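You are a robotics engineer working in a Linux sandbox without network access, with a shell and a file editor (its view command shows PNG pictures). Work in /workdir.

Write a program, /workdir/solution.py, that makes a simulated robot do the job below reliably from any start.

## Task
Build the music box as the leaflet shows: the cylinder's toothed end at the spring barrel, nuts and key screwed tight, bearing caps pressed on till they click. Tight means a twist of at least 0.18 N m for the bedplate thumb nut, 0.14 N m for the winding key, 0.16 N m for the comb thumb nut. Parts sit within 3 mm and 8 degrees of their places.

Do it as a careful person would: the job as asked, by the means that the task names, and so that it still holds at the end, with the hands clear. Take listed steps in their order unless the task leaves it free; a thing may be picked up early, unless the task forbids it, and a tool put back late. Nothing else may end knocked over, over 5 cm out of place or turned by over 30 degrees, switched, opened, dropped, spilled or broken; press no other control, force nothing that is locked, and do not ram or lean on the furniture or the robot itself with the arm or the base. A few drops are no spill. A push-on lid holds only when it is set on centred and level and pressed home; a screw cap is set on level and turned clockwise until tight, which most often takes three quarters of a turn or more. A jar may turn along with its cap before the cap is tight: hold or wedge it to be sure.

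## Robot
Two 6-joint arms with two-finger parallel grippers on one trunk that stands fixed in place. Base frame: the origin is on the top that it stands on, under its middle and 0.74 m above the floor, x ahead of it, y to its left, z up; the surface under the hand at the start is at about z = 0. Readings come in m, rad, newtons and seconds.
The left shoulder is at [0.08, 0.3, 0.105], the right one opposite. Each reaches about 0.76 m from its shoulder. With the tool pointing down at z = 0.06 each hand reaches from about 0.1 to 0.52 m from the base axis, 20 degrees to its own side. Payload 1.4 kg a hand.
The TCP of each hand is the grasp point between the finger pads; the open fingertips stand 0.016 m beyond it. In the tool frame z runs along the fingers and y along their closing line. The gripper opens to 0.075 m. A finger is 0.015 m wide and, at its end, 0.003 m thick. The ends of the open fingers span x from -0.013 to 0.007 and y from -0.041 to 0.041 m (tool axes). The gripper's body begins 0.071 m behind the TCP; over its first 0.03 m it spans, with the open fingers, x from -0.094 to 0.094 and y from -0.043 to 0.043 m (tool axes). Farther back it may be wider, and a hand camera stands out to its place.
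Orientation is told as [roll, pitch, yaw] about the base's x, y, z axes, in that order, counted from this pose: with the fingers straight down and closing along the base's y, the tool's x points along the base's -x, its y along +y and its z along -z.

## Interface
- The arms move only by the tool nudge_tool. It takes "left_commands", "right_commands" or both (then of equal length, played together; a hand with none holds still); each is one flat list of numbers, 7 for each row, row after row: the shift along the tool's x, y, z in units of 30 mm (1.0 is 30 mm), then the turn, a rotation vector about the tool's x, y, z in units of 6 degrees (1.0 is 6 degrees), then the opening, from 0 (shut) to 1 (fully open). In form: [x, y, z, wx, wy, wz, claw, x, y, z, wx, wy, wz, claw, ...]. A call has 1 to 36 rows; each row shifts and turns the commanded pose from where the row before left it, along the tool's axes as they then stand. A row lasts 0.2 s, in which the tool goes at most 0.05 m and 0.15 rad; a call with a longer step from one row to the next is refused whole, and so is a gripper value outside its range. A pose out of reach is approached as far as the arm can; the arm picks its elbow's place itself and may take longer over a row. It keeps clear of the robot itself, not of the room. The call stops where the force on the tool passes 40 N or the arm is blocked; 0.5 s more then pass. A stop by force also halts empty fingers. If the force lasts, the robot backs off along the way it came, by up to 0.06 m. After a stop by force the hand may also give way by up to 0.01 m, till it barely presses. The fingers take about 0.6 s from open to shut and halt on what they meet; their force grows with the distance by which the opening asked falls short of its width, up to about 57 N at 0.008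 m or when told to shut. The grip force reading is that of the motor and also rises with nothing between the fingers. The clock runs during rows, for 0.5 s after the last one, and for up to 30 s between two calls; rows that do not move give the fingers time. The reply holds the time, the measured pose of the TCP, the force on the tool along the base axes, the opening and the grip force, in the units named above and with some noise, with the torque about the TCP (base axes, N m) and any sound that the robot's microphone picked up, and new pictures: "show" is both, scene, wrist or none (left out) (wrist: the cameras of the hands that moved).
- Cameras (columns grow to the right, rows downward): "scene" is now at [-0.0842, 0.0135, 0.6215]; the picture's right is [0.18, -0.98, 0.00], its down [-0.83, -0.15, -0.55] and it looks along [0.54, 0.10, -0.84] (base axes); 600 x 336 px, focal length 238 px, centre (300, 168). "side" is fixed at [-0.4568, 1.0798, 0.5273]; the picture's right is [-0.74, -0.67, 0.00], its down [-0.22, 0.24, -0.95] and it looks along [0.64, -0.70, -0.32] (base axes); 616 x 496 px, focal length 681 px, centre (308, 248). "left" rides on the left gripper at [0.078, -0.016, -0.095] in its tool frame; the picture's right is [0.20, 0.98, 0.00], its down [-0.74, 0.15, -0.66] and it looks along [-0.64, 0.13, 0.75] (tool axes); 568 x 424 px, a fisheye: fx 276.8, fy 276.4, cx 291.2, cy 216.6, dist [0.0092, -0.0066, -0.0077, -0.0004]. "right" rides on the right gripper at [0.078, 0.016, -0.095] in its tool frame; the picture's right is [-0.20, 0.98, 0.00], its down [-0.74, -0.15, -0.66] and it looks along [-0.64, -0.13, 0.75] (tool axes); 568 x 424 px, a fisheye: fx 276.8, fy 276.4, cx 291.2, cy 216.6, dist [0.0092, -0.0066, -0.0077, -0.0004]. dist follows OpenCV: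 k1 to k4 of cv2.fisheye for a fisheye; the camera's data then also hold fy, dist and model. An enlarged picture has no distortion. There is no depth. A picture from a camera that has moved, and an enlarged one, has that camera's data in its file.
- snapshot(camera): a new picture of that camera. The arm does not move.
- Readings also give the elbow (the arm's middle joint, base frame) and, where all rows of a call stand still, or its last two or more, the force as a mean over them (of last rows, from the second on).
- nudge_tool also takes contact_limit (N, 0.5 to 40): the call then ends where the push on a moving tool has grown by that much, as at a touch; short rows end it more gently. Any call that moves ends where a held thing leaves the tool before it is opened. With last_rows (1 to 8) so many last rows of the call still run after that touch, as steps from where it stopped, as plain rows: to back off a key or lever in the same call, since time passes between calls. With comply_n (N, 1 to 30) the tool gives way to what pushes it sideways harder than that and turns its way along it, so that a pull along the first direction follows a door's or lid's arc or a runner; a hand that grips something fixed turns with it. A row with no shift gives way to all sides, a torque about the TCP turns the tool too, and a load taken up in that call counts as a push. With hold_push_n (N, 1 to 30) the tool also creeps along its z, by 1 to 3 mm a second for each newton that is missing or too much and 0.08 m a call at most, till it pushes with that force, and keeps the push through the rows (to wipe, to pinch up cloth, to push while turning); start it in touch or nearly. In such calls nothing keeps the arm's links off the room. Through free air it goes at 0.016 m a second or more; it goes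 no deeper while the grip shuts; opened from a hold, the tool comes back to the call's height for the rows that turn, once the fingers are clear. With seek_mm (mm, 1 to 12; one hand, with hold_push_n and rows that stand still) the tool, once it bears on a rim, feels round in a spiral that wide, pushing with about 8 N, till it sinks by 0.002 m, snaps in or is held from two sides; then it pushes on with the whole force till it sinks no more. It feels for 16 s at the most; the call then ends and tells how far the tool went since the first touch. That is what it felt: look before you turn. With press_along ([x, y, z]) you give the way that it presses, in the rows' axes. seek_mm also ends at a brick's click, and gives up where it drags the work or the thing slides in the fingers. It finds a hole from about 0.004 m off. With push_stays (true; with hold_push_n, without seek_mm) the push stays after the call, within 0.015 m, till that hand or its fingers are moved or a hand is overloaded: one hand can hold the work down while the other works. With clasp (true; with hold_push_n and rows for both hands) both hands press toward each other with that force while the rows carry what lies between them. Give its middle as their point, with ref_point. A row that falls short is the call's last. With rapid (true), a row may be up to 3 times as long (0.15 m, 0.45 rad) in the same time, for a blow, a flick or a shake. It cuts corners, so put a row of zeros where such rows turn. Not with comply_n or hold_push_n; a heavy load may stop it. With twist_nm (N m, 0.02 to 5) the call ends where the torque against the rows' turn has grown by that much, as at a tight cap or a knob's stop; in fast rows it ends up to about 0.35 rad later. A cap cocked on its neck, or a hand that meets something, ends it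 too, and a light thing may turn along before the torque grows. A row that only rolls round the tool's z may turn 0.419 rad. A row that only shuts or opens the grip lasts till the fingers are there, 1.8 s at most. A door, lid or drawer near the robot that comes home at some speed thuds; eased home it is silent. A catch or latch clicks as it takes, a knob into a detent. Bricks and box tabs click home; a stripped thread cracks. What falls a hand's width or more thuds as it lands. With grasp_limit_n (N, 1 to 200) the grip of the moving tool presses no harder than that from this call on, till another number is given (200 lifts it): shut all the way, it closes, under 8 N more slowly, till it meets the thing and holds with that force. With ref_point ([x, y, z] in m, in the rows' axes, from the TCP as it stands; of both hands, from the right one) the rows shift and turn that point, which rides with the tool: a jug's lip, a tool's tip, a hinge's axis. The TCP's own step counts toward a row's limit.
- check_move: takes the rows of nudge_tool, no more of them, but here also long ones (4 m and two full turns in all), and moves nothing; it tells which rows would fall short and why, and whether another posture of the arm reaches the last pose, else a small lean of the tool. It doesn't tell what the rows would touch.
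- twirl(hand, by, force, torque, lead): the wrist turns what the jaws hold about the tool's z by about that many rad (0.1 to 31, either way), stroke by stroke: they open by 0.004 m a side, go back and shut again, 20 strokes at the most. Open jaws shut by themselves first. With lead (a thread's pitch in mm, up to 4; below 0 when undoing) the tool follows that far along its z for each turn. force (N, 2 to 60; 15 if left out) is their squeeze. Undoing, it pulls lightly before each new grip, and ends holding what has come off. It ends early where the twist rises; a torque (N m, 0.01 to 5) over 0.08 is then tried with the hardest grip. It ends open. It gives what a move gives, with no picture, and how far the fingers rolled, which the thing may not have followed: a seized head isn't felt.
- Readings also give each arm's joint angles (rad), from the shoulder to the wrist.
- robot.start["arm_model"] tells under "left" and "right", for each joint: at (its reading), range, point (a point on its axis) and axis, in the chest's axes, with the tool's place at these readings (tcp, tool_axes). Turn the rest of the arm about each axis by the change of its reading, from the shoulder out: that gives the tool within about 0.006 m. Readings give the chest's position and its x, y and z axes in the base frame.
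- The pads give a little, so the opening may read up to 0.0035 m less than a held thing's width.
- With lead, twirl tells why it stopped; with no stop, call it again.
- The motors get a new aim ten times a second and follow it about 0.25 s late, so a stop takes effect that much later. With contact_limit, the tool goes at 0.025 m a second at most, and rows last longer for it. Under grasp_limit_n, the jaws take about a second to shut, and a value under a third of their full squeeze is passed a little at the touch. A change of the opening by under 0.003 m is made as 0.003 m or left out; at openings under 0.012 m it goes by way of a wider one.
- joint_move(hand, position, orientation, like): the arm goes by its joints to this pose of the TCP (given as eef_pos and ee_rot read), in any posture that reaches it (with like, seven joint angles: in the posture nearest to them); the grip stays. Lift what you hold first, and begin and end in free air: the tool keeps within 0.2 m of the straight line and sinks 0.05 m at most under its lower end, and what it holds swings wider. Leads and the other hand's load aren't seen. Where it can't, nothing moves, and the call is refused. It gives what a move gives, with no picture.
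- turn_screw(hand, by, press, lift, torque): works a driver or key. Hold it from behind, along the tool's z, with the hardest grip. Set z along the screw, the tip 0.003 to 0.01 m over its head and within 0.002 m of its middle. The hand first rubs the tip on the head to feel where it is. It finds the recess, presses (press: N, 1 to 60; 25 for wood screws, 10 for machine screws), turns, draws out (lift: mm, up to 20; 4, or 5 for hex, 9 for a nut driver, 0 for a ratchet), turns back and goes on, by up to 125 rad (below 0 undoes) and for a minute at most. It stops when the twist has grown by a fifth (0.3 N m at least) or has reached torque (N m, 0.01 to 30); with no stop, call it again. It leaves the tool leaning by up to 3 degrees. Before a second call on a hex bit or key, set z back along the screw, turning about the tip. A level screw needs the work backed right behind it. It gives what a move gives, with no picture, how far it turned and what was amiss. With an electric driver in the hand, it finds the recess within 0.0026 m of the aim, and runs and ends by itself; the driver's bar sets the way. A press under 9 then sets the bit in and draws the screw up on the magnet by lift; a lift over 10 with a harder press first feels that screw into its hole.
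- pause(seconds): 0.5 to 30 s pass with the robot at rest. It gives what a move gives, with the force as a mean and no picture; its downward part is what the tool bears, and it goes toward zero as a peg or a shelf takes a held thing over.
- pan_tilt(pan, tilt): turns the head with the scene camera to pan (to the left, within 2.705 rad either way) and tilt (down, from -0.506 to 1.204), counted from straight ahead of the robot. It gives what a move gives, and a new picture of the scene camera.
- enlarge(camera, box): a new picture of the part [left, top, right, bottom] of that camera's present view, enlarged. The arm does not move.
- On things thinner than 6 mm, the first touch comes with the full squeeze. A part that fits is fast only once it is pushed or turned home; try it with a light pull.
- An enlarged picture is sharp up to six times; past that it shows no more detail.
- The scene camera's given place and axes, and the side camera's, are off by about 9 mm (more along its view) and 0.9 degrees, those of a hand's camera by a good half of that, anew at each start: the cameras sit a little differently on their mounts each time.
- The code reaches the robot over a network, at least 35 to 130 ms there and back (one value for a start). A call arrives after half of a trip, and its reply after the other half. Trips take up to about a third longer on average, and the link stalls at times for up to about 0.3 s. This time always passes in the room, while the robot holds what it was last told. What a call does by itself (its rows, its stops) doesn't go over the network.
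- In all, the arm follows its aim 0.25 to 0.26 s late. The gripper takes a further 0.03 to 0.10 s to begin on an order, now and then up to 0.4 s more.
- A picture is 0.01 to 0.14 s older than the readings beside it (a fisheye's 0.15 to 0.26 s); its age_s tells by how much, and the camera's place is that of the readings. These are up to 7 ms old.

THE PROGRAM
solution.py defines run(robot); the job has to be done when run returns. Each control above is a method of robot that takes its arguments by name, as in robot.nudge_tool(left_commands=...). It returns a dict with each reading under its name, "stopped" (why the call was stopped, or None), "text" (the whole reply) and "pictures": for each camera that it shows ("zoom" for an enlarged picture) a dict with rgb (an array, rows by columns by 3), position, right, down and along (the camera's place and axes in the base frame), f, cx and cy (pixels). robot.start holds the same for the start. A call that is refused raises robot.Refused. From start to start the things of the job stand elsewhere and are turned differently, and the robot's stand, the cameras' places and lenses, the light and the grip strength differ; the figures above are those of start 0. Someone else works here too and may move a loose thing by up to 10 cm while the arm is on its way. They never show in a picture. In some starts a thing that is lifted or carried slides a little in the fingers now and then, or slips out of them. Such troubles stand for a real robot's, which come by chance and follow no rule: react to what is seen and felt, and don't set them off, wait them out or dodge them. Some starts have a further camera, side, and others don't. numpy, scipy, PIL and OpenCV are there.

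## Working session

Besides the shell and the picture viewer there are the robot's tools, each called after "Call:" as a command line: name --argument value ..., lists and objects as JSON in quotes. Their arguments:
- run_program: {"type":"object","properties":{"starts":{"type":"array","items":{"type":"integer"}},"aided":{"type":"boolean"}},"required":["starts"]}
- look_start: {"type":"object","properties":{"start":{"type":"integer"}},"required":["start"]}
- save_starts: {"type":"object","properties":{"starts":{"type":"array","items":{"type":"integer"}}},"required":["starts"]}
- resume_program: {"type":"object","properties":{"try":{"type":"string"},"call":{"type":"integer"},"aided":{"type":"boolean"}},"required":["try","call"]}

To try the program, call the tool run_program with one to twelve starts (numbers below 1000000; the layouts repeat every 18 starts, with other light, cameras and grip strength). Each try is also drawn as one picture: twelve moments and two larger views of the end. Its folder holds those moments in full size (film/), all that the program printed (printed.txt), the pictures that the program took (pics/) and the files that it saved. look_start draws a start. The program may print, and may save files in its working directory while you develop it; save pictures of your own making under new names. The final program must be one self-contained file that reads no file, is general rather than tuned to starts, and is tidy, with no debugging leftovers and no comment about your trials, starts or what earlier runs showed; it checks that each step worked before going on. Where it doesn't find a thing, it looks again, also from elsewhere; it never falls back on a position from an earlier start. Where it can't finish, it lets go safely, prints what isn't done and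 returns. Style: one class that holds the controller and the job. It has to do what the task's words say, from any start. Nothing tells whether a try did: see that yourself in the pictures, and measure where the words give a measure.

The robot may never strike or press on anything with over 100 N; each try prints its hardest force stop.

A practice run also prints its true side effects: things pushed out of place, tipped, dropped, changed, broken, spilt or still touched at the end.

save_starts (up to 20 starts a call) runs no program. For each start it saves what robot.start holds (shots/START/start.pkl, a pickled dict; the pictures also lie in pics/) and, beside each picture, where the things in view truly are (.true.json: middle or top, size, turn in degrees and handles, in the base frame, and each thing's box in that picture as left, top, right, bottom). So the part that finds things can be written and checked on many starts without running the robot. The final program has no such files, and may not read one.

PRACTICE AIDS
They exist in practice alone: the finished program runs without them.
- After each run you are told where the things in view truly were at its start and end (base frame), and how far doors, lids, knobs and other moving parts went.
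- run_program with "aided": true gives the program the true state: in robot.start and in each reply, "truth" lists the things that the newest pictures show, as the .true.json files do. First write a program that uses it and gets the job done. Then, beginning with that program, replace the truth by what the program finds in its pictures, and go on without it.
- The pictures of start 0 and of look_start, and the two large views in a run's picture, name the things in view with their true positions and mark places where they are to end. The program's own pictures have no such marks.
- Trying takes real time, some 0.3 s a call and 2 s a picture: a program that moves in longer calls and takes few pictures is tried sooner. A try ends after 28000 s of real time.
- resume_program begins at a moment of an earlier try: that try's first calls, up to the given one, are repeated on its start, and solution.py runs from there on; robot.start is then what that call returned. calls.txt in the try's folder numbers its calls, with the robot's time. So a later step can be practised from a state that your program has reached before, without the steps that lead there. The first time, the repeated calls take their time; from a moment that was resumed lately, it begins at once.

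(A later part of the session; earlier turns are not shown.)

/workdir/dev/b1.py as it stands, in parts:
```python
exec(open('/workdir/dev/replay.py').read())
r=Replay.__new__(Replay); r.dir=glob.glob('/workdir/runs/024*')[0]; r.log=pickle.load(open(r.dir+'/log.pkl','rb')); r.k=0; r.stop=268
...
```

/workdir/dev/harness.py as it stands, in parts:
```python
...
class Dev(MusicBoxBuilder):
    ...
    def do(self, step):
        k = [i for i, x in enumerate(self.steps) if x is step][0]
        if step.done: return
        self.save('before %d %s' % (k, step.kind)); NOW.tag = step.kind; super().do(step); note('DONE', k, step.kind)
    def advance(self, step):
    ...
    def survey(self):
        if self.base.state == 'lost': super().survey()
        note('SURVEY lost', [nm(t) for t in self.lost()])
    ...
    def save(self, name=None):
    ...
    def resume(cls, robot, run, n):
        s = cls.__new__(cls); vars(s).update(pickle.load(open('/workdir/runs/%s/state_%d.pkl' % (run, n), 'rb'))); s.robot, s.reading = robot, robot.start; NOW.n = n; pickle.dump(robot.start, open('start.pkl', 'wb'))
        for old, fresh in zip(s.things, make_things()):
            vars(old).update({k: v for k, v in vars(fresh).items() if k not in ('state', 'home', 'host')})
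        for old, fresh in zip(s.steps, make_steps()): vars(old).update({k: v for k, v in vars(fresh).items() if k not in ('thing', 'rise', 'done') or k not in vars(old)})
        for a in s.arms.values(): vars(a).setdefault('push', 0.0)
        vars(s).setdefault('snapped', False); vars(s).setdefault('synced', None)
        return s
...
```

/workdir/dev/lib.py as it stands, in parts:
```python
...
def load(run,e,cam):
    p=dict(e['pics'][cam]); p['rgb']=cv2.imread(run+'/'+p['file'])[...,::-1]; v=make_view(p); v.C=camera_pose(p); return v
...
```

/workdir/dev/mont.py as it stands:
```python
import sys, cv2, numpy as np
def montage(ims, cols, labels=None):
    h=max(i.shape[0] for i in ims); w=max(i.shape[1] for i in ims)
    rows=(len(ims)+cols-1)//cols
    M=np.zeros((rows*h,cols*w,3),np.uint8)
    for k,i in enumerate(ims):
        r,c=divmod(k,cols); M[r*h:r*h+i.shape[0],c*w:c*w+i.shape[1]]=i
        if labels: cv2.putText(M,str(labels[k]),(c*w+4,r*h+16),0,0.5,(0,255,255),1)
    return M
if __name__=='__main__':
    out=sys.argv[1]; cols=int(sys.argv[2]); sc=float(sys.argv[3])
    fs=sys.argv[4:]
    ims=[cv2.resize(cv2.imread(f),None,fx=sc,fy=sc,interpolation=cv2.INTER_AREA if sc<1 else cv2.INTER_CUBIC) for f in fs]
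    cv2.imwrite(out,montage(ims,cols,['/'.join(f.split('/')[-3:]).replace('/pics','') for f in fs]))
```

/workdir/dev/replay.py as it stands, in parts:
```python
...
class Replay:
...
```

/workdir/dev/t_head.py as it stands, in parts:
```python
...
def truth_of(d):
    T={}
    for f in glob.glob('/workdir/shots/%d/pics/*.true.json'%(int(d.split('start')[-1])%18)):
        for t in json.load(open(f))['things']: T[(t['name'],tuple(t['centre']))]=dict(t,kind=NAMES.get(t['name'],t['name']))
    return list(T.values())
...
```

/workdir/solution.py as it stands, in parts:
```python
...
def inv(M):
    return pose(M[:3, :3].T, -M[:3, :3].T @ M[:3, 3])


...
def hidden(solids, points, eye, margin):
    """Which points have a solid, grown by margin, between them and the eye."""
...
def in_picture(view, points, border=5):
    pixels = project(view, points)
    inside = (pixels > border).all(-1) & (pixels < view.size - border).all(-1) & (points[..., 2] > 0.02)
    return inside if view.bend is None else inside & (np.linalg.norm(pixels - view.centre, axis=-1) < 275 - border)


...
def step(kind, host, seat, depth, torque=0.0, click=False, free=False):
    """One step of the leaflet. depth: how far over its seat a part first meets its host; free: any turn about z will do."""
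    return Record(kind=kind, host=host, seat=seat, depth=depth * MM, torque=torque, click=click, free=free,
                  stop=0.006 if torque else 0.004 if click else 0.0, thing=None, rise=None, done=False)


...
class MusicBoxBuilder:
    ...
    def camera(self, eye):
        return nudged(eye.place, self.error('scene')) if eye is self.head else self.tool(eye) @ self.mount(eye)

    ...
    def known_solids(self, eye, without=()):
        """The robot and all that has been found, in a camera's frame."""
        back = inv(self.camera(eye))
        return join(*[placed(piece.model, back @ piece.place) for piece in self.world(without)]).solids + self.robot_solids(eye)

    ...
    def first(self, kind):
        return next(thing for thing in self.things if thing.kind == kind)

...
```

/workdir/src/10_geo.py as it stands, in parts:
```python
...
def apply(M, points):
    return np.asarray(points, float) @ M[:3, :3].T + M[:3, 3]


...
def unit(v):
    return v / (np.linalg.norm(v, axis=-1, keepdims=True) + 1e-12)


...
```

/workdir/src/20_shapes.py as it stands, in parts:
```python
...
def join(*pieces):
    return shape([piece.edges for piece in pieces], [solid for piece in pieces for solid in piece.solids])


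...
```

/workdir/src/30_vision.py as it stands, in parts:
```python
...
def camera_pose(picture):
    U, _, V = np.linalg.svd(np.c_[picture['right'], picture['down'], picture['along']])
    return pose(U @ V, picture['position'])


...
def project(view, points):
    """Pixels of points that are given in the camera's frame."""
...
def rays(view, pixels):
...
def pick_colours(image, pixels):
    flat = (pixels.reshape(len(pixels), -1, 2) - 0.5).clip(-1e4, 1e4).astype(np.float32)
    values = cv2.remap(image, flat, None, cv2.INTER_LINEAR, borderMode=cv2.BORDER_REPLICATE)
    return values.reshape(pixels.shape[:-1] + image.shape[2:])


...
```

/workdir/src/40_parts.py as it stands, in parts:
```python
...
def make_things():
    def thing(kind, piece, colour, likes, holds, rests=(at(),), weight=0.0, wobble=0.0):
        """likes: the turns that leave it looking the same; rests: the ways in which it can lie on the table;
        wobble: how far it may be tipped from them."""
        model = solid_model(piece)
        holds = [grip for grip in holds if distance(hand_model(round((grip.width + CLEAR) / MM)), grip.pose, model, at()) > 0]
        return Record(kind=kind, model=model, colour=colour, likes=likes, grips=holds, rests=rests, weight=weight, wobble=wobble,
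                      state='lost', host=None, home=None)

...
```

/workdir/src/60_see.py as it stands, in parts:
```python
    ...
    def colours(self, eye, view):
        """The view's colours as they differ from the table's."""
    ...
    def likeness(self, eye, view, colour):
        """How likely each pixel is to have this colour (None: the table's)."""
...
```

View /workdir/dev/m1.png

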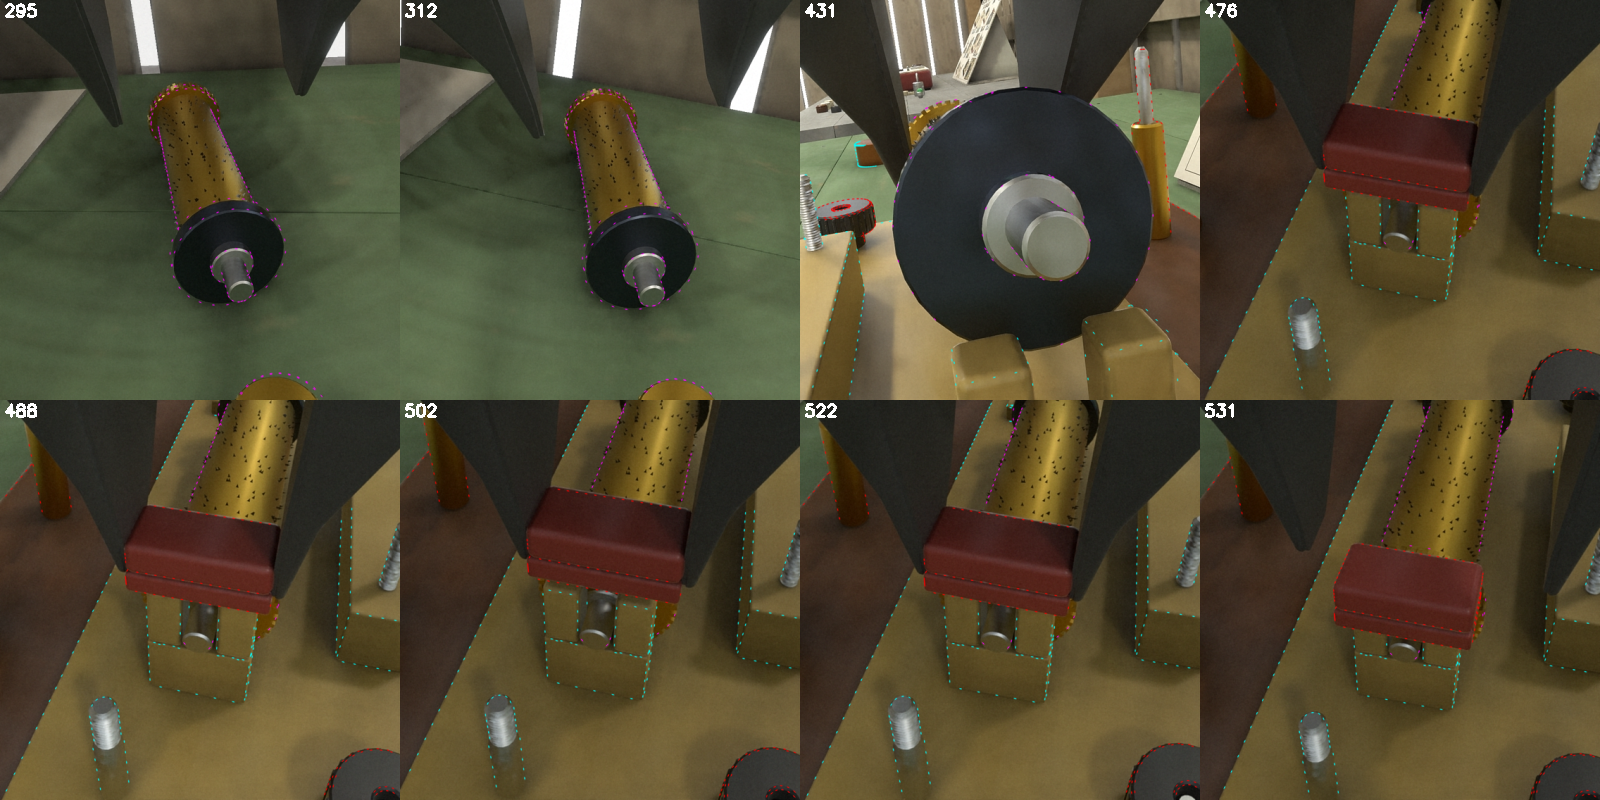

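```bash
cd /workdir && cat > dev/seats.py <<'E'
import sys,glob,re,collections,numpy as np
np.set_printoptions(precision=1,suppress=True,linewidth=220)
S=collections.defaultdict(list); W=collections.defaultdict(list); B=[]
for p in sys.argv[1:]:
  for r in sorted(glob.glob('/workdir/runs/%s*'%p)):
    kind=None; last=None; b=[]
    for l in open(r+'/trace.txt'):
        m=re.search(r'CHECKPOINT before \d+ (.*) clock',l)
        if m: kind=m[1]; last=None; b=[]
        m=re.search(r'sits \w+ \[(.*?)\]',l)
        if m: last=np.array(m[1].split(),float)
        m=re.search(r'lower (\w+) \[(.*?)\] -> \[(.*?)\]',l)
        if m: W[kind].append((m[1]=='True',np.array(m[2].split(),float),np.array(m[3].split(),float)))
        m=re.search(r'bear (\d+): (\S+)',l)
        if m: b.append(m[1]+':'+m[2])
        if 'snap' in l: b.append('SNAP')
        if '] DONE' in l and last is not None:
            S[kind].append(last)
            if kind=='cap': B.append(' '.join(b))
for k in S:
    a=np.array(S[k]); w=W[k]; ok=np.array([x[2] for x in w if x[0]])
    print('%-13s n%d sits mean'%(k,len(a)),a.mean(0),'sd',a.std(0),'| lowers %d/%d'%(len(ok),len(w)),'end z %.1f sd %.1f max lat %.1f'%(ok[:,2].mean(),ok[:,2].std(),np.linalg.norm(ok[:,:2],axis=1).max()))
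if len(B)<9: print(*B,sep='\n')
E
python3 dev/seats.py 041; grep -h "see . key\|MISS.* key" runs/041*/trace.txt | sed 's/.*key#7 //' | cut -c1-16 | sed 's/share //' | awk '{print $1}' | sort | tr '\n' ' '; cat dev/replay.py dev/lib.py | head -80
```

```text
bedplate      n3 sits mean [-0.5 -0.3 -0. ] sd [0.2 0.8 0. ] | lowers 3/4 end z -0.5 sd 0.6 max lat 3.4
bedplate nut  n6 sits mean [0.2 0.  0.6] sd [0.1 0.3 0.2] | lowers 6/6 end z 5.2 sd 0.4 max lat 1.2
cylinder      n3 sits mean [ 0.   0.1 -0.1] sd [0.3 0.2 0.1] | lowers 3/4 end z 0.0 sd 0.7 max lat 1.7
cap           n6 sits mean [-0.8 -0.1  1.6] sd [0.1 0.1 0.2] | lowers 7/9 end z 3.7 sd 1.8 max lat 4.7
comb          n3 sits mean [-0.7 -0.6 -0.4] sd [0.2 0.2 0.2] | lowers 3/3 end z -0.3 sd 0.2 max lat 3.0
comb nut      n6 sits mean [-0.1  0.1  0.1] sd [0.1 0.2 0.2] | lowers 6/6 end z 4.1 sd 0.5 max lat 2.1
governor      n3 sits mean [-0.1 -0.2 -0.6] sd [0.5 0.1 0.1] | lowers 3/3 end z 0.1 sd 1.2 max lat 1.0
barrel        n3 sits mean [ 0.2 -0.4 -0.4] sd [0.2 0.2 0.2] | lowers 3/3 end z -0.7 sd 0.2 max lat 1.3
fan           n3 sits mean [ 0.1 -0.1  0.2] sd [0.5 0.3 0.2] | lowers 3/3 end z -0.1 sd 0.1 max lat 2.6
key           n1 sits mean [-0.8 -0.  -0.1] sd [0. 0. 0.] | lowers 1/3 end z 1.9 sd 0.0 max lat 1.2
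large bell    n1 sits mean [-0.1  0.2  0.3] sd [0. 0. 0.] | lowers 1/1 end z 0.1 sd 0.0 max lat 0.0
middle bell   n1 sits mean [0.3 0.1 0.4] sd [0. 0. 0.] | lowers 1/1 end z -0.6 sd 0.0 max lat 2.1
small bell    n1 sits mean [-0.4  0.1  0.5] sd [0. 0. 0.] | lowers 1/1 end z 0.3 sd 0.0 max lat 0.6
3:1.6 6:1.5 10:1.3 SNAP 14:-0.3 0:-0.2
3:6.3 SNAP 6:1.1 0:1.1
3:8.0 6:7.4 0:7.9 3:6.5 6:5.8 6:5.8 10:5.0 14:4.5 18:3.7 22:2.1 26:-2.2 30:-3.3 35:-4.3 0:4.9 3:8.1 6:7.5 0:8.2 6:0.5 10:0.2 14:-1.1 SNAP 18:-2.6 0:-0.7
3:5.4 SNAP 6:-0.2 0:0.5
6:1.7 10:0.9 14:0.3 SNAP 18:-1.1 0:0.2
3:5.1 6:4.5 SNAP 10:-0.4 0:0.1
0.29 0.33 0.42 0.44 0.44 0.44 0.48 0.49 0.50 0.51 0.52 0.52 0.53 0.56 0.56 0.57 0.57 0.58 0.60 0.60 0.61 0.61 0.61 0.61 0.61 0.61 0.62 0.62 0.62 0.62 0.63 0.64 0.64 0.64 0.64 0.65 0.65 0.65 0.65 0.65 0.65 0.66 0.66 0.67 0.67 0.67 0.68 0.68 0.68 0.68 0.69 0.69 0.69 0.69 0.70 0.70 0.70 0.70 0.70 0.70 0.70 0.71 0.72 0.72 0.73 0.73 0.73 0.74 0.75 0.77 0.78 0.78 0.81 """exec'd helper: Replay(run) feeds logged replies to the present solution.py (open loop)."""
import sys,os,pickle,json,glob
os.makedirs('/tmp/rp',exist_ok=True); os.chdir('/tmp/rp'); sys.path.insert(0,'/workdir/dev')
exec(compile(open('/workdir/solution.py').read(),'solution.py','exec'))
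from mont import montage
class Diverged(Exception): pass
class Replay:
    class Refused(Exception): pass
    def __init__(s,run,start=None,stop=10**9):
        s.dir=sorted(glob.glob('/workdir/runs/%s*'%run))[0]; s.log=pickle.load(open(s.dir+'/log.pkl','rb')); s.k=0; s.stop=stop
        if start is None: s.start=pickle.load(open(s.dir+'/start.pkl','rb'))
        else:
            s.start=[e for e in s.log if e['n']<=start and 'left_eef_pos' in e][-1]; s.k=[e['n'] for e in s.log].index(start)+1
    def reply(s,e):
        return dict(e,pictures={c:dict(p,rgb=cv2.imread(s.dir+'/'+p['file'])[...,::-1].copy()) for c,p in e['pics'].items()})
    def __getattr__(s,name):
        def call(**kw):
            e=s.log[s.k]; s.k+=1
            if e['name']!=name or e['n']>s.stop: raise Diverged('%d: %s vs logged %s'%(e['n'],name,e['name']))
            return s.reply(e)
        return call
def draw(view,items,cover=(),sc=1,crop=None):
    im=cv2.resize(np.ascontiguousarray(view.rgb[...,::-1]),None,fx=sc,fy=sc,interpolation=cv2.INTER_CUBIC); allp=[]
    for k,(piece,M) in enumerate(items):
        S=visible_edges(piece,M,view,cover); col=[(0,0,255),(255,255,0),(255,0,255),(0,255,255)][k%4]; allp.append(S.pixels*sc)
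        for (u,v),n in zip(S.pixels*sc-0.5,S.across): cv2.line(im,(int(16*(u-n[1]*1.5)),int(16*(v+n[0]*1.5))),(int(16*(u+n[1]*1.5)),int(16*(v-n[0]*1.5))),col,1,cv2.LINE_AA,4)
    if crop and len(allp[0]):
        c=(allp[0].min(0)+allp[0].max(0))/2; im=cv2.getRectSubPix(im,(crop,crop),(float(round(c[0]))+.5,float(round(c[1]))+.5))
    return im
"""dev access to the sources + tools"""
import glob, pickle, sys, os
for _f in sorted(glob.glob('/workdir/src/[0-4]*.py')): exec(compile(open(_f).read(),_f,'exec'))
from mont import montage
np.set_printoptions(precision=2,suppress=True,linewidth=170)
def load(run,e,cam):
    p=dict(e['pics'][cam]); p['rgb']=cv2.imread(run+'/'+p['file'])[...,::-1]; v=make_view(p); v.C=camera_pose(p); return v
def draw(view,items,cover=(),sc=1,im=None,crop=None):
    im=cv2.resize(np.ascontiguousarray(view.rgb[...,::-1]),None,fx=sc,fy=sc,interpolation=cv2.INTER_CUBIC) if im is None else im; allp=[]
    for k,(piece,M) in enumerate(items):
        S=visible_edges(piece,M,view,cover); col=[(0,0,255),(255,255,0),(255,0,255),(0,255,255)][k%4]; allp.append(S.pixels*sc)
        for (u,v),n in zip(S.pixels*sc-0.5,S.across*max(1,sc)): cv2.line(im,(int(16*(u-n[1]*1.5)),int(16*(v+n[0]*1.5))),(int(16*(u+n[1]*1.5)),int(16*(v-n[0]*1.5))),col,1,cv2.LINE_AA,4)
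    if crop and len(allp[0]):
        c=(allp[0].min(0)+allp[0].max(0))/2; im=cv2.getRectSubPix(im,(crop,crop),(float(round(c[0]))+.5*(crop%2==0),float(round(c[1]))+.5*(crop%2==0)))
    return im
def bundle(make,par,free,groups,L=3,iters=3,verbose=True,psig=2.0):
    """groups: Records with M (camera frame), M0, doubt, views, cover, optional arg. make(par,arg)."""
    par=dict(par); p0=dict(par); nf=len(free)
    for it in range(iters):
        per=[]; cache={}
        for g in groups:
            a=getattr(g,'arg',None)
            if a not in cache:
                sh0=make(par,a); vs=[make({**par,k:par[k]+0.02},a) for k in free]
                cache[a]=(sh0,[v if len(v.edges)==len(sh0.edges) else sh0 for v in vs])
            sh,var=cache[a]; Js=[];Jd=[];r=[];w=[]; eye=inv(g.M)[:3,3]; O=[outline_of(v,eye)[0] for v in var]
            for p in g.views:
                S=visible_edges(sh,g.M,p,g.cover)
                if len(S.weight)==0: continue
                d,q=match_edges(p,S,L)
                Jd.append(np.stack([((o[S.index]-S.points)*S.gain).sum(1)/0.02 for o in O],1)); Js.append(np.c_[S.gain,np.cross(S.points,S.gain)]); r.append(d); w.append(q*S.weight)
            per.append([np.vstack(Js),np.clip(np.vstack(Jd),-60,60),np.concatenate(r),np.concatenate(w),np.zeros(6)] if Js else [np.zeros((0,6)),np.zeros((0,nf)),np.zeros(0),np.zeros(0),np.zeros(6)])
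        y=np.zeros(nf)
        for c in (L,L*0.5,max(0.6,L*0.25),max(0.6,L*0.15)):
            H=np.eye(nf)/psig**2; b=np.array([p0[k]-par[k] for k in free])/psig**2; keep=[]
            for g,(J,D,r,w,x) in zip(groups,per):
                e=r-J@x-D@y; k=w/(1+(e/c)**2)**2; W0=np.linalg.inv(g.doubt); x0=gap(g.M0,g.M)
                A=np.linalg.inv(J.T@(J*k[:,None])+W0); B=J.T@(D*k[:,None]); a=J.T@(k*r)-W0@x0
                H+=D.T@(D*k[:,None])-B.T@A@B; b+=D.T@(k*r)-B.T@A@a; keep.append((A,B,a))
            y=np.linalg.solve(H,b)
            for q,(A,B,a) in zip(per,keep): q[4]=A@(a-B@y)
        for g,q in zip(groups,per): g.M=nudged(g.M,q[4]); e=q[2]-q[0]@q[4]-q[1]@y; g.share=((np.abs(e)<1.2)*(q[3]>0)).mean() if len(e) else 0
        for k,v in zip(free,y): par[k]+=v
    e=np.concatenate([(r-J@x-D@y)[w>0] for J,D,r,w,x in per]); sd=np.sqrt(np.diag(np.linalg.inv(H)))
    if verbose: print('mad %.2f'%np.median(np.abs(e)),' '.join('%s=%.2f(%.2f)'%(k,par[k],s) for k,s in zip(free,sd)))
    return par
```

```bash
cd /workdir && ls runs/041_start207 | grep -v "^p0\|^p1\|state_" ; cat > dev/e1.py <<'E'
from lib import *
import json
NAMES = {'spring barrel': 'barrel', 'pinned cylinder': 'cylinder', 'steel comb': 'comb', 'governor fan': 'fan', 'bedplate thumb nut': 'bedplate nut', 'winding key': 'key', 'bearing cap': 'cap', 'comb thumb nut': 'comb nut'}
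exec(open('/workdir/dev/t_head.py').read().split('def truth_of')[1].split('\ndef ')[0].split('\nclass ')[0].join(['def truth_of','']))
T={t.name:t for t in make_things()}
for run in sorted(glob.glob('/workdir/runs/041*')):
    n=int(run.split('start')[1])%18; tr=truth_of('start%d'%n); log=pickle.load(open(run+'/log.pkl','rb')); pan=None; out={}
    for e in log:
        if e['name']=='pan_tilt': pan=e['kw']['pan']
        if 'scene' in e['pics']: C=camera_pose(e['pics']['scene'])
        for eye,name,M,sh in e.get('fits',[]):
            if eye=='scene' and name[0]!='base':
                p=apply(M,T[name].model.middle); w=apply(C,p); c=[np.array(t['centre']) for t in tr if NAMES.get(t['name'],t['name'])==name[0]]
                if not c: continue
                c=min(c,key=lambda c:np.linalg.norm(c-w)); d=w-C[:3,3]; w=C[:3,3]+d*(c[2]-C[2,3])/d[2]
                if np.linalg.norm(w-c)<0.06: out.setdefault(pan,[]).append('%s@%d(%.0f,%.0f)%s'%(name[0][:4],e['n'],*c[:2]*100,((w-c)[:2]*1e3).round(0).astype(int)))
    print(run[-3:]); [print(' ',k,*v[:7]) for k,v in out.items()]
E
cd dev && python3 e1.py
```

```text
calls.txt
film
film.png
log.pkl
pics
printed.txt
solution.py
start.pkl
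trace.txt
200
  0.55 bedp@6(47,59)[-10   6] comb@16(35,-23)[ 2 11] comb@16(48,8)[-2 10] midd@16(12,-4)[2 8] smal@16(63,-15)[ 1 13] gove@16(42,-2)[-1 10] fan@16(27,-5)[ 1 10]
  -0.45 midd@724(12,-4)[1 2]
207
  0.55 bedp@9(45,29)[-19 -10] gove@29(45,-42)[-18 -24] bedp@29(33,16)[-19 -11] fan@29(30,-24)[-20 -21] comb@29(52,-37)[-19 -22] midd@29(24,-0)[-19 -14] smal@29(50,-29)[-19 -20]
  -0.8 smal@973(50,-29)[-3 19]
211
  0.55 bedp@9(47,38)[6 5] comb@30(41,-31)[-1 -2] comb@30(41,-42)[-2 -2] smal@30(23,1)[1 2] gove@30(21,-26)[-2  0] key@30(27,28)[4 4] bedp@30(36,27)[5 3]
```

```bash
cd /workdir && awk -F'[][]' '$2>=910 && $2<=1030' runs/041_start207/trace.txt | grep -v TRAVEL | cut -c1-130; grep -n "small bell\|large bell" runs/041_start207/trace.txt | head -8 | cut -c1-120; S=520 C=3 python3 dev/show.py 041_start207 958 960 1016
```

```text
[910] FAILED [('take', 1956), ('take', 1482)]
[910] took False 0.0298 [-5.2  1.1 -2. ]
[910] ADVANCE key clock 1431
[960]   MISS scene large bell#14 share 0.18 n 92
[960] GONE scene small bell#16
[973]   see s small bell#16 0.93 n92 s0.2 [-0.2  0.1  0.2 -3.6 -3.9  0. ]
[973] FOUND scene small bell#16 0.57 [ 49.86 -27.45]
[1001]   see l key#7 0.49 n68 s1.0 [ 1.3 -1.8 -0.9 13.5 22.1 -0. ]
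[1001] FOUND left key#7 0.35 [ 48.44 -28.76]
[1001] plan key#7 [ 48. -29.   1.] 1.4s right lean 20 -> [ 0.39 -0.27  0.01]; right lean 55 -> [0.21 0.08 0.  ]; left lean 0 -> [0
[1005]   MISS right key#7 share 0.29 n 111
[1015] FAILED [('take', 1956), ('take', 1482)]
[1015] took False 0.0579 [-7.2  0.8 -1.6]
[1015] ADVANCE key clock 1504
[1017] GONE scene small bell#16
[1024]   see s small bell#16 0.95 n93 s0.3 [-0.2  0.1  0.3 -3.6  5.8  0. ]
[1024] FOUND scene small bell#16 0.58 [ 48.45 -29.16]
15:[29]   see s small bell#16 0.94 n93 s0.5 [-0.5  0.3  0.5  1.  10.3 -0. ]
16:[29] FOUND scene small bell#16 0.59 [ 47.44 -30.  ]
37:[60]   see l large bell#14 0.81 n95 s0.2 [ 0.1 -0.7 -0.2 -1.9 -3.8  0. ]
38:[60] FOUND left large bell#14 0.44 [ 49.53 -52.23]
749:[960]   MISS scene large bell#14 share 0.18 n 92
750:[960] GONE scene small bell#16
751:[973]   see s small bell#16 0.93 n92 s0.2 [-0.2  0.1  0.2 -3.6 -3.9  0. ]
752:[973] FOUND scene small bell#16 0.57 [ 49.86 -27.45]
```

View /workdir/dev/m1.png

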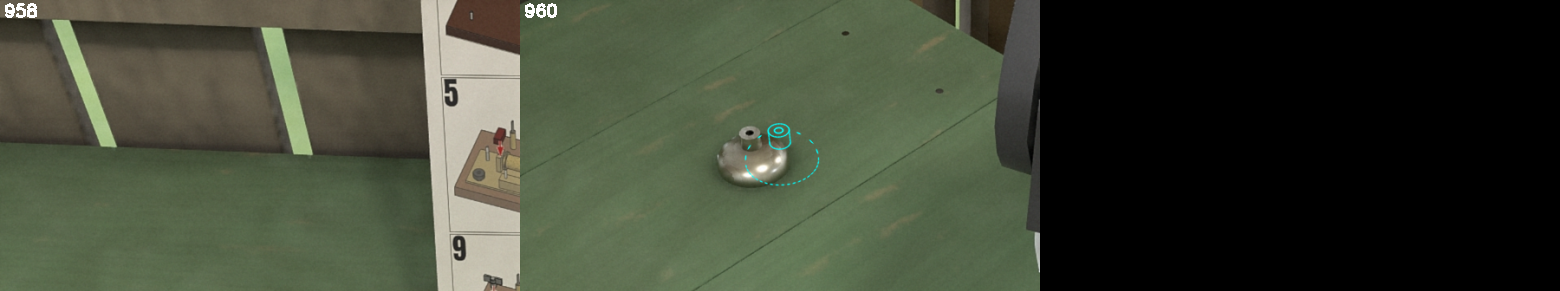

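```bash
cd /workdir && grep -h "FOUND.*key" runs/0[34]*/trace.txt | awk '{print $3,$5}' | tr '\n' ';'; cat > dev/e2.py <<'E'
exec(open('/workdir/dev/replay.py').read())
s=Dev.resume(Replay('041_start207',880,1100),'041_start207',880); key=s.first('key'); here=np.array([0.362,0.2,0.011])
pk,ts=s.peaks,s.try_spot
def peaks(eye,view,values,size,least):
    r=pk(eye,view,values,size,least)
    if size==0.022 and NOW.n>902:
        seen=apply(inv(s.camera(eye)),here[None]); low=pk(eye,view,values,size,0.03)
        print('\n',NOW.n,eye.name,'inpic',in_picture(view,seen)[0],'hid',hidden(s.known_solids(eye),seen,np.zeros(3),0.005)[0],'d %.2f'%np.linalg.norm(seen),'blobs',len(r),'near',[list(np.linalg.norm(x-here,axis=1)<0.035).index(True) if (np.linalg.norm(x-here,axis=1)<0.035).any() else None for x in (r,low)],end=' ')
    return r
def try_spot(eye,view,thing,spot,rest):
    f=ts(eye,view,thing,spot,rest)
    if thing is key and NOW.n>902: print('[%s%s q%.2f s%.2f]'%('HERE' if np.linalg.norm(spot-here)<0.035 else (spot[:2]*100).round(),'up' if rest[2,2]>.5 else 'ly',f.quality,f.share),end=' ')
    return f
s.peaks,s.try_spot=peaks,try_spot
try: s.do(s.steps[12])
except Diverged as e: print(e)
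E
python3 - <<'E'
import re
s=open('/workdir/solution.py').read()
open('/workdir/solution.py','w').write(s.replace("self.save('before %d %s' % (k, step.kind));","(os.getcwd() != '/tmp/rp') and self.save('before %d %s' % (k, step.kind));"))
s=open('/workdir/dev/harness.py').read()
open('/workdir/dev/harness.py','w').write(s.replace("self.save('before %d %s' % (k, step.kind));","(os.getcwd() != '/tmp/rp') and self.save('before %d %s' % (k, step.kind));"))
E
time python3 dev/e2.py
```

```text
scene 0.61;left 0.37;left 0.38;right 0.37;right 0.36;scene 0.54;left 0.35;scene 0.58;left 0.55;left 0.37;
 903 left inpic True hid False d 0.21 blobs 7 near [2, 2] [[  5. -20.]ly q0.20 s0.36] [[  5. -20.]up q0.11 s0.28] [HEREly q0.11 s0.34] [HEREup q0.29 s0.45] [[ -7. -16.]ly q0.14 s0.30] [[ -7. -16.]up q0.11 s0.28] [[23.  2.]ly q0.05 s0.32] [[23.  2.]up q0.05 s0.44] [[52. 13.]ly q0.00 s0.00] [[52. 13.]up q0.00 s0.00] [[0. 6.]ly q0.14 s0.61] [[0. 6.]up q0.08 s0.33] 
 912 scene inpic True hid False d 0.76 blobs 3 near [0, 0] [HEREly q0.12 s0.40] [HEREup q0.26 s0.69] 
 916 scene inpic True hid False d 0.78 blobs 9 near [0, 0] [HEREly q0.07 s0.26] [HEREup q0.17 s0.54] [[ 50. -48.]ly q0.15 s0.27] [[ 50. -48.]up q0.14 s0.36] [[ -8. -14.]ly q0.09 s0.24] [[ -8. -14.]up q0.08 s0.24] [[ 44. -72.]ly q0.19 s0.64] [[ 44. -72.]up q0.02 s0.42] [[ 80. -32.]ly q0.07 s0.26] [[ 80. -32.]up q0.04 s0.23] [[ 14. -71.]ly q0.11 s0.25] [[ 14. -71.]up q0.05 s0.19] [[ 80. -37.]ly q0.07 s0.42] [[ 80. -37.]up q0.07 s0.22] [[23.  2.]ly q0.28 s0.51] [[23.  2.]up q0.17 s0.37] [[ 80. -42.]ly q0.11 s0.42] [[ 80. -42.]up q0.00 s0.45] 
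 926 left inpic False hid False d 0.44 blobs 1 near [None, None] 
 928 left inpic False hid False d 0.32 blobs 4 near [None, None] [[76. 48.]ly q0.20 s0.49] [[76. 48.]up q0.10 s0.29] [[16. 68.]ly q0.15 s0.40] [[16. 68.]up q0.12 s0.23] 
 935 right inpic False hid True d 0.78 blobs 1 near [None, None] 
 937 right inpic False hid True d 0.66 blobs 7 near [None, None] [[ 78. -50.]ly q0.08 s0.25] [[ 78. -50.]up q0.07 s0.30] [[ 76. -70.]ly q0.14 s0.37] [[ 76. -70.]up q0.13 s0.33] [[ 39. -74.]ly q0.08 s0.28] [[ 39. -74.]up q0.06 s0.31] [[ 14. -73.]ly q0.16 s0.38] [[ 14. -73.]up q0.10 s0.21] [[ 48. -51.]ly q0.21 s0.59] [[ 48. -51.]up q0.11 s0.32] 
 946 scene inpic True hid False d 0.77 blobs 4 near [0, 0] [HEREly q0.13 s0.40] [HEREup q0.20 s0.62] [[54. 68.]ly q0.00 s0.40] [[54. 68.]up q0.16 s0.37] [[12. 68.]ly q0.11 s0.28] [[12. 68.]up q0.07 s0.23] 
 951 scene inpic True hid False d 0.76 blobs 7 near [0, 0] [HEREly q0.11 s0.41] [HEREup q0.24 s0.67] [[ 38. -71.]ly q0.08 s0.41] [[ 38. -71.]up q0.04 s0.21] [[ 80. -34.]ly q0.06 s0.25] [[ 80. -34.]up q0.07 s0.23] [[ 48. -48.]ly q0.18 s0.33] [[ 48. -48.]up q0.13 s0.29] [[ 80. -42.]ly q0.11 s0.40] [[ 80. -42.]up q0.00 s0.31] [[77. 36.]ly q0.11 s0.45] [[77. 36.]up q0.14 s0.31] 
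 960 scene inpic True hid False d 0.79 blobs 13 near [1, 1] [[ 49. -27.]ly q0.19 s0.36] [[ 49. -27.]up q0.13 s0.40] [HEREly q0.07 s0.29] [HEREup q0.27 s0.78] [[ 51. -47.]ly q0.12 s0.45] [[ 51. -47.]up q0.13 s0.39] [[ -8. -11.]ly q0.10 s0.21] [[ -8. -11.]up q0.06 s0.15] [[24.  2.]ly q0.21 s0.36] [[24.  2.]up q0.18 s0.36] [[ 80. -32.]ly q0.06 s0.21] [[ 80. -32.]up q0.05 s0.23] [[ 52. -70.]ly q0.12 s0.39] [[ 52. -70.]up q0.14 s0.38] [[ 80. -36.]ly q0.07 s0.39] [[ 80. -36.]up q0.07 s0.24] [[ 80. -41.]ly q0.09 s0.36] [[ 80. -41.]up q0.00 s0.44] [[ 13. -72.]ly q0.10 s0.29] [[ 13. -72.]up q0.04 s0.21] [[32. 14.]ly q0.00 s0.24] [[32. 14.]up q0.00 s0.23] [[34. 14.]ly q0.00 s0.26] [[34. 14.]up q0.00 s0.16] 
 975 left inpic True hid False d 0.24 blobs 9 near [0, 0] [HEREly q0.10 s0.33] [HEREup q0.21 s0.51] [[ 54. -12.]ly q0.10 s0.31] [[ 54. -12.]up q0.26 s0.48] [[76. 62.]ly q0.18 s0.39] [[76. 62.]up q0.15 s0.35] [[54. -4.]ly q0.20 s0.56] [[54. -4.]up q0.09 s0.26] [[78. 20.]ly q0.28 s0.69] [[78. 20.]up q0.18 s0.32] [[77. 39.]ly q0.06 s0.18] [[77. 39.]up q0.07 s0.24] [[52. 13.]ly q0.00 s0.00] [[52. 13.]up q0.07 s0.32] [[53.  4.]ly q0.03 s0.08] [[53.  4.]up q0.13 s0.39] 
 985 left inpic False hid False d 0.30 blobs 16 near [9, 9] [[ 47. -28.]ly q0.35 s0.49] [[ 47. -28.]up q0.12 s0.30] [[  8. -24.]ly q0.11 s0.36] [[  8. -24.]up q0.12 s0.25] [[ 54. -20.]ly q0.00 s0.00] [[ 54. -20.]up q0.00 s0.00] [[ 54. -11.]ly q0.06 s0.18] [[ 54. -11.]up q0.08 s0.39] [[53.  4.]ly q0.00 s0.18] [[53.  4.]up q0.08 s0.35] [[ 76. -43.]ly q0.07 s0.18] [[ 76. -43.]up q0.07 s0.17] [[52. 13.]ly q0.00 s0.00] [[52. 13.]up q0.08 s0.35] [HEREly q0.12 s0.43] [HEREup q0.27 s0.75] [[76. 32.]ly q0.19 s0.52] [[76. 32.]up q0.19 s0.44] [[52. 16.]ly q0.04 s0.12] [[52. 16.]up q0.19 s0.47] [[53. -0.]ly q0.01 s0.09] [[53. -0.]up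 q0.05 s0.32] [[ 73. -69.]ly q0.02 s0.28] [[ 73. -69.]up q0.09 s0.29] 
 1005 right inpic True hid True d 0.61 blobs 10 near [None, None] [[ 48. -30.]ly q0.18 s0.35] [[ 48. -30.]up q0.14 s0.50] [[40. 58.]ly q0.02 s0.33] [[40. 58.]up q0.10 s0.30] [[ 55. -20.]ly q0.08 s0.21] [[ 55. -20.]up q0.21 s0.41] [[26. 59.]ly q0.03 s0.34] [[26. 59.]up q0.11 s0.30] [[ 76. -28.]ly q0.21 s0.42] [[ 76. -28.]up q0.13 s0.35] 
 1017 scene inpic True hid False d 0.76 blobs 7 near [1, 1] [[ 48. -29.]ly q0.14 s0.24] [[ 48. -29.]up q0.09 s0.31] [HEREly q0.12 s0.39] [HEREup q0.11 s0.47] [[ 80. -45.]ly q0.10 s0.28] [[ 80. -45.]up q0.09 s0.22] [[ 80. -34.]ly q0.07 s0.26] [[ 80. -34.]up q0.04 s0.13] [[77. 30.]ly q0.09 s0.28] [[77. 30.]up q0.09 s0.26] 
 1025 scene inpic True hid False d 0.78 blobs 9 near [0, 0] [HEREly q0.07 s0.27] [HEREup q0.27 s0.75] [[ -8. -14.]ly q0.12 s0.32] [[ -8. -14.]up q0.09 s0.26] [[ 50. -48.]ly q0.15 s0.29] [[ 50. -48.]up q0.12 s0.40] [[ 44. -72.]ly q0.22 s0.78] [[ 44. -72.]up q0.02 s0.50] [[ 80. -32.]ly q0.07 s0.27] [[ 80. -32.]up q0.04 s0.21] [[22.  2.]ly q0.26 s0.56] [[22.  2.]up q0.17 s0.37] [[ 14. -71.]ly q0.03 s0.27] [[ 14. -71.]up q0.06 s0.21] [[ 80. -42.]ly q0.12 s0.46] [[ 80. -42.]up q0.00 s0.44] 
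 1036 left inpic False hid False d 0.44 blobs 1 near [None, None] 
 1038 left inpic False hid False d 0.32 blobs 5 near [None, None] [[76. 48.]ly q0.21 s0.49] [[76. 48.]up q0.11 s0.31] [[16. 68.]ly q0.13 s0.36] [[16. 68.]up q0.13 s0.26] 
 1046 right inpic False hid True d 0.78 blobs 1 near [None, None] 
 1048 right inpic False hid True d 0.66 blobs 7 near [None, None] [[ 78. -50.]ly q0.05 s0.29] [[ 78. -50.]up q0.04 s0.30] [[ 76. -70.]ly q0.13 s0.30] [[ 76. -70.]up q0.11 s0.27] [[ 39. -73.]ly q0.11 s0.30] [[ 39. -73.]up q0.08 s0.31] [[ 76. -28.]ly q0.15 s0.43] [[ 76. -28.]up q0.19 s0.47] [[ 14. -73.]ly q0.16 s0.39] [[ 14. -73.]up q0.07 s0.26] [[ 48. -51.]ly q0.24 s0.63] [[ 48. -51.]up q0.10 s0.30] 
 1057 scene inpic True hid False d 0.77 blobs 6 near [0, 0] [HEREly q0.10 s0.32] [HEREup q0.28 s0.79] [[12. 68.]ly q0.11 s0.26] [[12. 68.]up q0.07 s0.23] [[77. 35.]ly q0.11 s0.32] [[77. 35.]up q0.11 s0.37] 
 1064 scene inpic True hid False d 0.76 blobs 6 near [0, 0] [HEREly q0.11 s0.36] [HEREup q0.28 s0.78] [[ 38. -71.]ly q0.06 s0.33] [[ 38. -71.]up q0.04 s0.22] [[ 80. -34.]ly q0.06 s0.26] [[ 80. -34.]up q0.06 s0.18] [[ 48. -48.]ly q0.19 s0.33] [[ 48. -48.]up q0.13 s0.29] [[78. 30.]ly q0.12 s0.33] [[78. 30.]up q0.09 s0.29] [[ 78. -42.]ly q0.11 s0.40] [[ 78. -42.]up q0.00 s0.31] 
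 1072 scene inpic True hid False d 0.79 blobs 13 near [0, 0] [HEREly q0.07 s0.30] [HEREup q0.27 s0.77] [[ 50. -47.]ly q0.10 s0.37] [[ 50. -47.]up q0.16 s0.39] [[ 50. -26.]ly q0.21 s0.42] [[ 50. -26.]up q0.12 s0.38] [[ -8. -11.]ly q0.13 s0.28] [[ -8. -11.]up q0.05 s0.22] [[ 80. -32.]ly q0.06 s0.20] [[ 80. -32.]up q0.04 s0.21] [[24.  2.]ly q0.22 s0.38] [[24.  2.]up q0.16 s0.34] [[ 52. -70.]ly q0.10 s0.34] [[ 52. -70.]up q0.16 s0.30] [[ 80. -42.]ly q0.09 s0.39] [[ 80. -42.]up q0.13 s0.34] [[32. 14.]ly q0.00 s0.29] [[32. 14.]up q0.00 s0.22] [[ 13. -72.]ly q0.08 s0.26] [[ 13. -72.]up q0.04 s0.19] [[34. 14.]ly q0.00 s0.25] [[34. 14.]up q0.00 s0.14] [[49. 14.]ly q0.00 s0.26] [[49. 14.]up q0.00 s0.14] 
 1087 left inpic True hid False d 0.24 blobs 9 near [0, 0] [HEREly q0.08 s0.30] [HEREup q0.22 s0.52] [[46. 68.]ly q0.02 s0.33] [[46. 68.]up q0.01 s0.31] [[76. 62.]ly q0.17 s0.39] [[76. 62.]up q0.15 s0.38] [[ 54. -12.]ly q0.09 s0.41] [[ 54. -12.]up q0.31 s0.57] [[78. 20.]ly q0.29 s0.66] [[78. 20.]up q0.14 s0.28] [[54. -4.]ly q0.11 s0.46] [[54. -4.]up q0.15 s0.42] [[77. 40.]ly q0.02 s0.32] [[77. 40.]up q0.06 s0.27] [[53.  4.]ly q0.04 s0.14] [[53.  4.]up q0.11 s0.40] [[52. 13.]ly q0.00 s0.00] [[52. 13.]up q0.09 s0.41] 
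 1097 left inpic False hid False d 0.30 blobs 17 near [13, 13] [[ 54. -20.]ly q0.00 s0.00] [[ 54. -20.]up q0.21 s0.41] [[ 47. -27.]ly q0.16 s0.42] [[ 47. -27.]up q0.00 s0.31] [[ 54. -11.]ly q0.02 s0.15] [[ 54. -11.]up q0.07 s0.27] 1101: enlarge vs logged enlarge
real	0m59.355s
user	1m18.982s
sys	0m1.020s
```

```bash
cd /workdir && cat > dev/e3.py <<'E'
exec(open('/workdir/dev/replay.py').read())
exec('def truth_of'+open('/workdir/dev/t_head.py').read().split('def truth_of')[1].split('\ndef ')[0].split('\nclass ')[0])
ROWS=[]
def rig(s,label):
    ts=s.try_spot
    def try_spot(eye,view,thing,spot,rest):
        f=ts(eye,view,thing,spot,rest)
        if f.quality>0.08 and thing.kind not in('base',):
            back=inv(s.camera(eye)); model=thing.model; seen=f.pose; centre=inv(seen)[:3,3]
            cover=[x for x in s.known_solids(eye) if hidden([x],apply(back,spot)[None],np.zeros(3),model.radius)[0]]
            pixels=project(view,apply(seen,model.points)); margin=0.2*np.ptp(pixels,axis=0).min()
            grid=np.stack(np.meshgrid(*np.linspace(pixels.min(0)-margin,pixels.max(0)+margin,44).T),-1).reshape(-1,2)
            sights=rays(view,grid)*(np.linalg.norm(centre)+model.radius); inside=hidden(model.solids,apply(inv(seen),sights),centre,0)
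            shown=in_picture(view,sights,1)&~hidden(cover,unit(sights)*np.linalg.norm(centre),np.zeros(3),0)
            bare=pick_colours(s.likeness(eye,view,None),grid); t=pick_colours(s.colours(eye,view),grid)
            green=np.exp(-0.5*np.square(t[:,:2]/[0.07,0.12]).sum(1))
            ROWS.append((label(thing,rest,apply(s.camera(eye)@f.pose,model.middle)),thing.kind,rest[2,2]>.5,eye.name[0],NOW.n,f.quality,f.share,bare[~inside&shown].mean(),green[~inside&shown].mean(),bare[inside].mean()))
        return f
    s.try_spot=try_spot
which=sys.argv[1]
if which=='late':
  for run,n,here,stop in (('041_start207',880,(0.362,0.2),1190),):
    s=Dev.resume(Replay(run,n,stop),run,n); rig(s,lambda th,rest,p: th.kind=='key' and rest[2,2]>.5 and np.linalg.norm(p[:2]-here)<0.035)
    try: s.do(s.steps[12])
    except (Diverged,Stuck,IndexError) as e: print(e)
else:
  for run in ('041_start200','041_start207','041_start211'):
    tr=truth_of('start%d'%(int(run[-3:])%18)); NOW.n=0
    s=Dev(Replay(run)); rig(s,lambda th,rest,p: (th.kind!='key' or rest[2,2]<.5) and any(NAMES.get(t['name'],t['name'])==th.kind and np.linalg.norm(p[:2]-t['centre'][:2])<0.04 for t in tr))
    try: s.survey()
    except Diverged as e: print(e)
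pickle.dump(ROWS,open('/workdir/dev/rows_%s.pkl'%which,'wb'))
E
(OMP_NUM_THREADS=1 python3 dev/e3.py late & OMP_NUM_THREADS=1 python3 dev/e3.py early; wait) 2>&1 | tail -5; python3 - <<'E'
import pickle
R=pickle.load(open('/workdir/dev/rows_late.pkl','rb'))+pickle.load(open('/workdir/dev/rows_early.pkl','rb'))
f=lambda r:'%s%s q%02d s%02d b%02d g%02d'%(r[3],'U' if r[2] else 'L',r[5]*100,r[6]*100,r[7]*100,r[8]*100)
print('true key',*[f(r) for r in R if r[0] and r[1]=='key'],sep='; ')
print('false key',*[f(r) for r in R if not r[0] and r[1]=='key' and r[5]>(0.17 if r[2] else 0.25)],sep='; ')
print('true other lowring',*[r[1][:6]+' '+f(r) for r in R if r[0] and r[1]!='key' and r[7]<0.8],sep='; ')
print('false other',*[r[1][:6]+' '+f(r) for r in R if not r[0] and r[1]!='key' and r[5]>0.33],sep='; ')
E
```

```text
the key was not found
true key; lU q29 s44 b91 g87; sU q25 s69 b95 g94; sU q17 s53 b94 g93; sU q19 s61 b95 g93; sU q24 s66 b95 g94; sU q27 s77 b96 g95; lU q21 s51 b93 g91; lU q26 s74 b96 g95; sU q10 s47 b91 g89; sU q26 s74 b95 g95; sU q27 s78 b95 g93; sU q28 s77 b95 g93; sU q26 s77 b95 g95; lU q21 s51 b93 g93; lU q27 s75 b95 g95; sU q28 s73 b95 g94; lU q26 s61 b95 g95; rU q23 s65 b95 g94; lL q37 s52 b87 g86; sL q54 s62 b91 g89; sL q57 s68 b93 g88
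false key; sL q27 s50 b81 g74; sU q17 s36 b73 g65; lU q25 s48 b40 g34; lL q28 s68 b00 g00; lU q17 s32 b13 g12; lL q35 s49 b84 g72; lU q19 s44 b44 g42; lU q18 s47 b89 g85; rU q20 s40 b55 g54; sL q26 s56 b78 g71; sU q17 s37 b77 g69; rU q18 s47 b16 g15; lU q30 s57 b34 g30; lL q28 s66 b00 g00; lU q20 s40 b53 g50; lU q17 s36 b44 g38; lU q17 s40 b23 g20; rU q17 s40 b16 g16; rU q23 s46 b52 g49; rU q21 s48 b36 g33; lU q17 s38 b12 g11; lU q20 s34 b80 g74; lU q31 s50 b46 g42; rU q23 s48 b47 g47; rU q22 s41 b63 g61; lU q21 s46 b51 g48; lL q31 s55 b65 g63; lU q32 s47 b79 g76; sU q18 s35 b80 g75; sU q20 s41 b63 g63
true other lowring; bedpla sU q57 s68 b69 g63; cap rU q08 s27 b73 g69
false other; small  sU q57 s92 b95 g93; small  sU q48 s89 b83 g75; small  sU q58 s94 b95 g93; small  sU q53 s84 b87 g79; large  sU q47 s87 b96 g94; middle sU q38 s89 b96 g93; middle sU q51 s84 b85 g79; small  sU q52 s87 b82 g71; large  sU q48 s89 b96 g93; middle sU q45 s91 b96 g96; large  sU q33 s86 b96 g96; middle sU q42 s92 b96 g95; small  sU q40 s87 b81 g72; large  sU q44 s90 b93 g89; middle sU q50 s83 b85 g82
```

```bash
cd /workdir && cat > dev/slips.py <<'E'
import sys,glob,pickle,numpy as np
np.set_printoptions(precision=3,suppress=True)
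for p in sys.argv[1:]:
  for r in sorted(glob.glob('/workdir/runs/%s*'%p)):
    try: L=[e for e in pickle.load(open(r+'/log.pkl','rb')) if 'left_eef_pos' in e]
    except OSError: continue
    for i,e in enumerate(L):
        if 'left the tool' in e['text']:
            h='left' if '(left hand)' in e['text'] else 'right'
            j=max(k for k in range(i) if L[k][h+'_finger_force']>8 and L[k-1][h+'_finger_force']<=8)
            print(r[-12:],e['n'],e['tag'],h,'gripped at',L[j]['tool'][h][:3,3],'+%.1fs'%(e['clock']-L[j]['clock']),'calls',i-j,'moved',e['tool'][h][:3,3]-L[j]['tool'][h][:3,3],'row',e['text'].split('stopped in row')[1][:3],'of',e['rows'],'w %.3f'%e[h+'_grip_width'],'thud' if 'thud' in e['text']+L[i+1]['text'] else '')
E
python3 dev/slips.py 041 0[23]; grep -h "see . .*s[3-9]\.[0-9] " runs/041*/trace.txt | grep -v "see . b[ae][sd]" | cut -c1-100 | head -20
```

```text
041_start200 703 barrel left gripped at [0.36  0.696 0.021] +4.6s calls 2 moved [-0.006 -0.009  0.067] row  5  of 24 w 0.000 
041_start200 954 key left gripped at [0.124 0.467 0.019] +7.3s calls 3 moved [0.021 0.013 0.049] row  6  of 28 w 0.000 
[992]   see l large bell#14 0.90 n185 s3.2 [  3.   -2.6   5.3 -14.6  -3.    2.2]
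```

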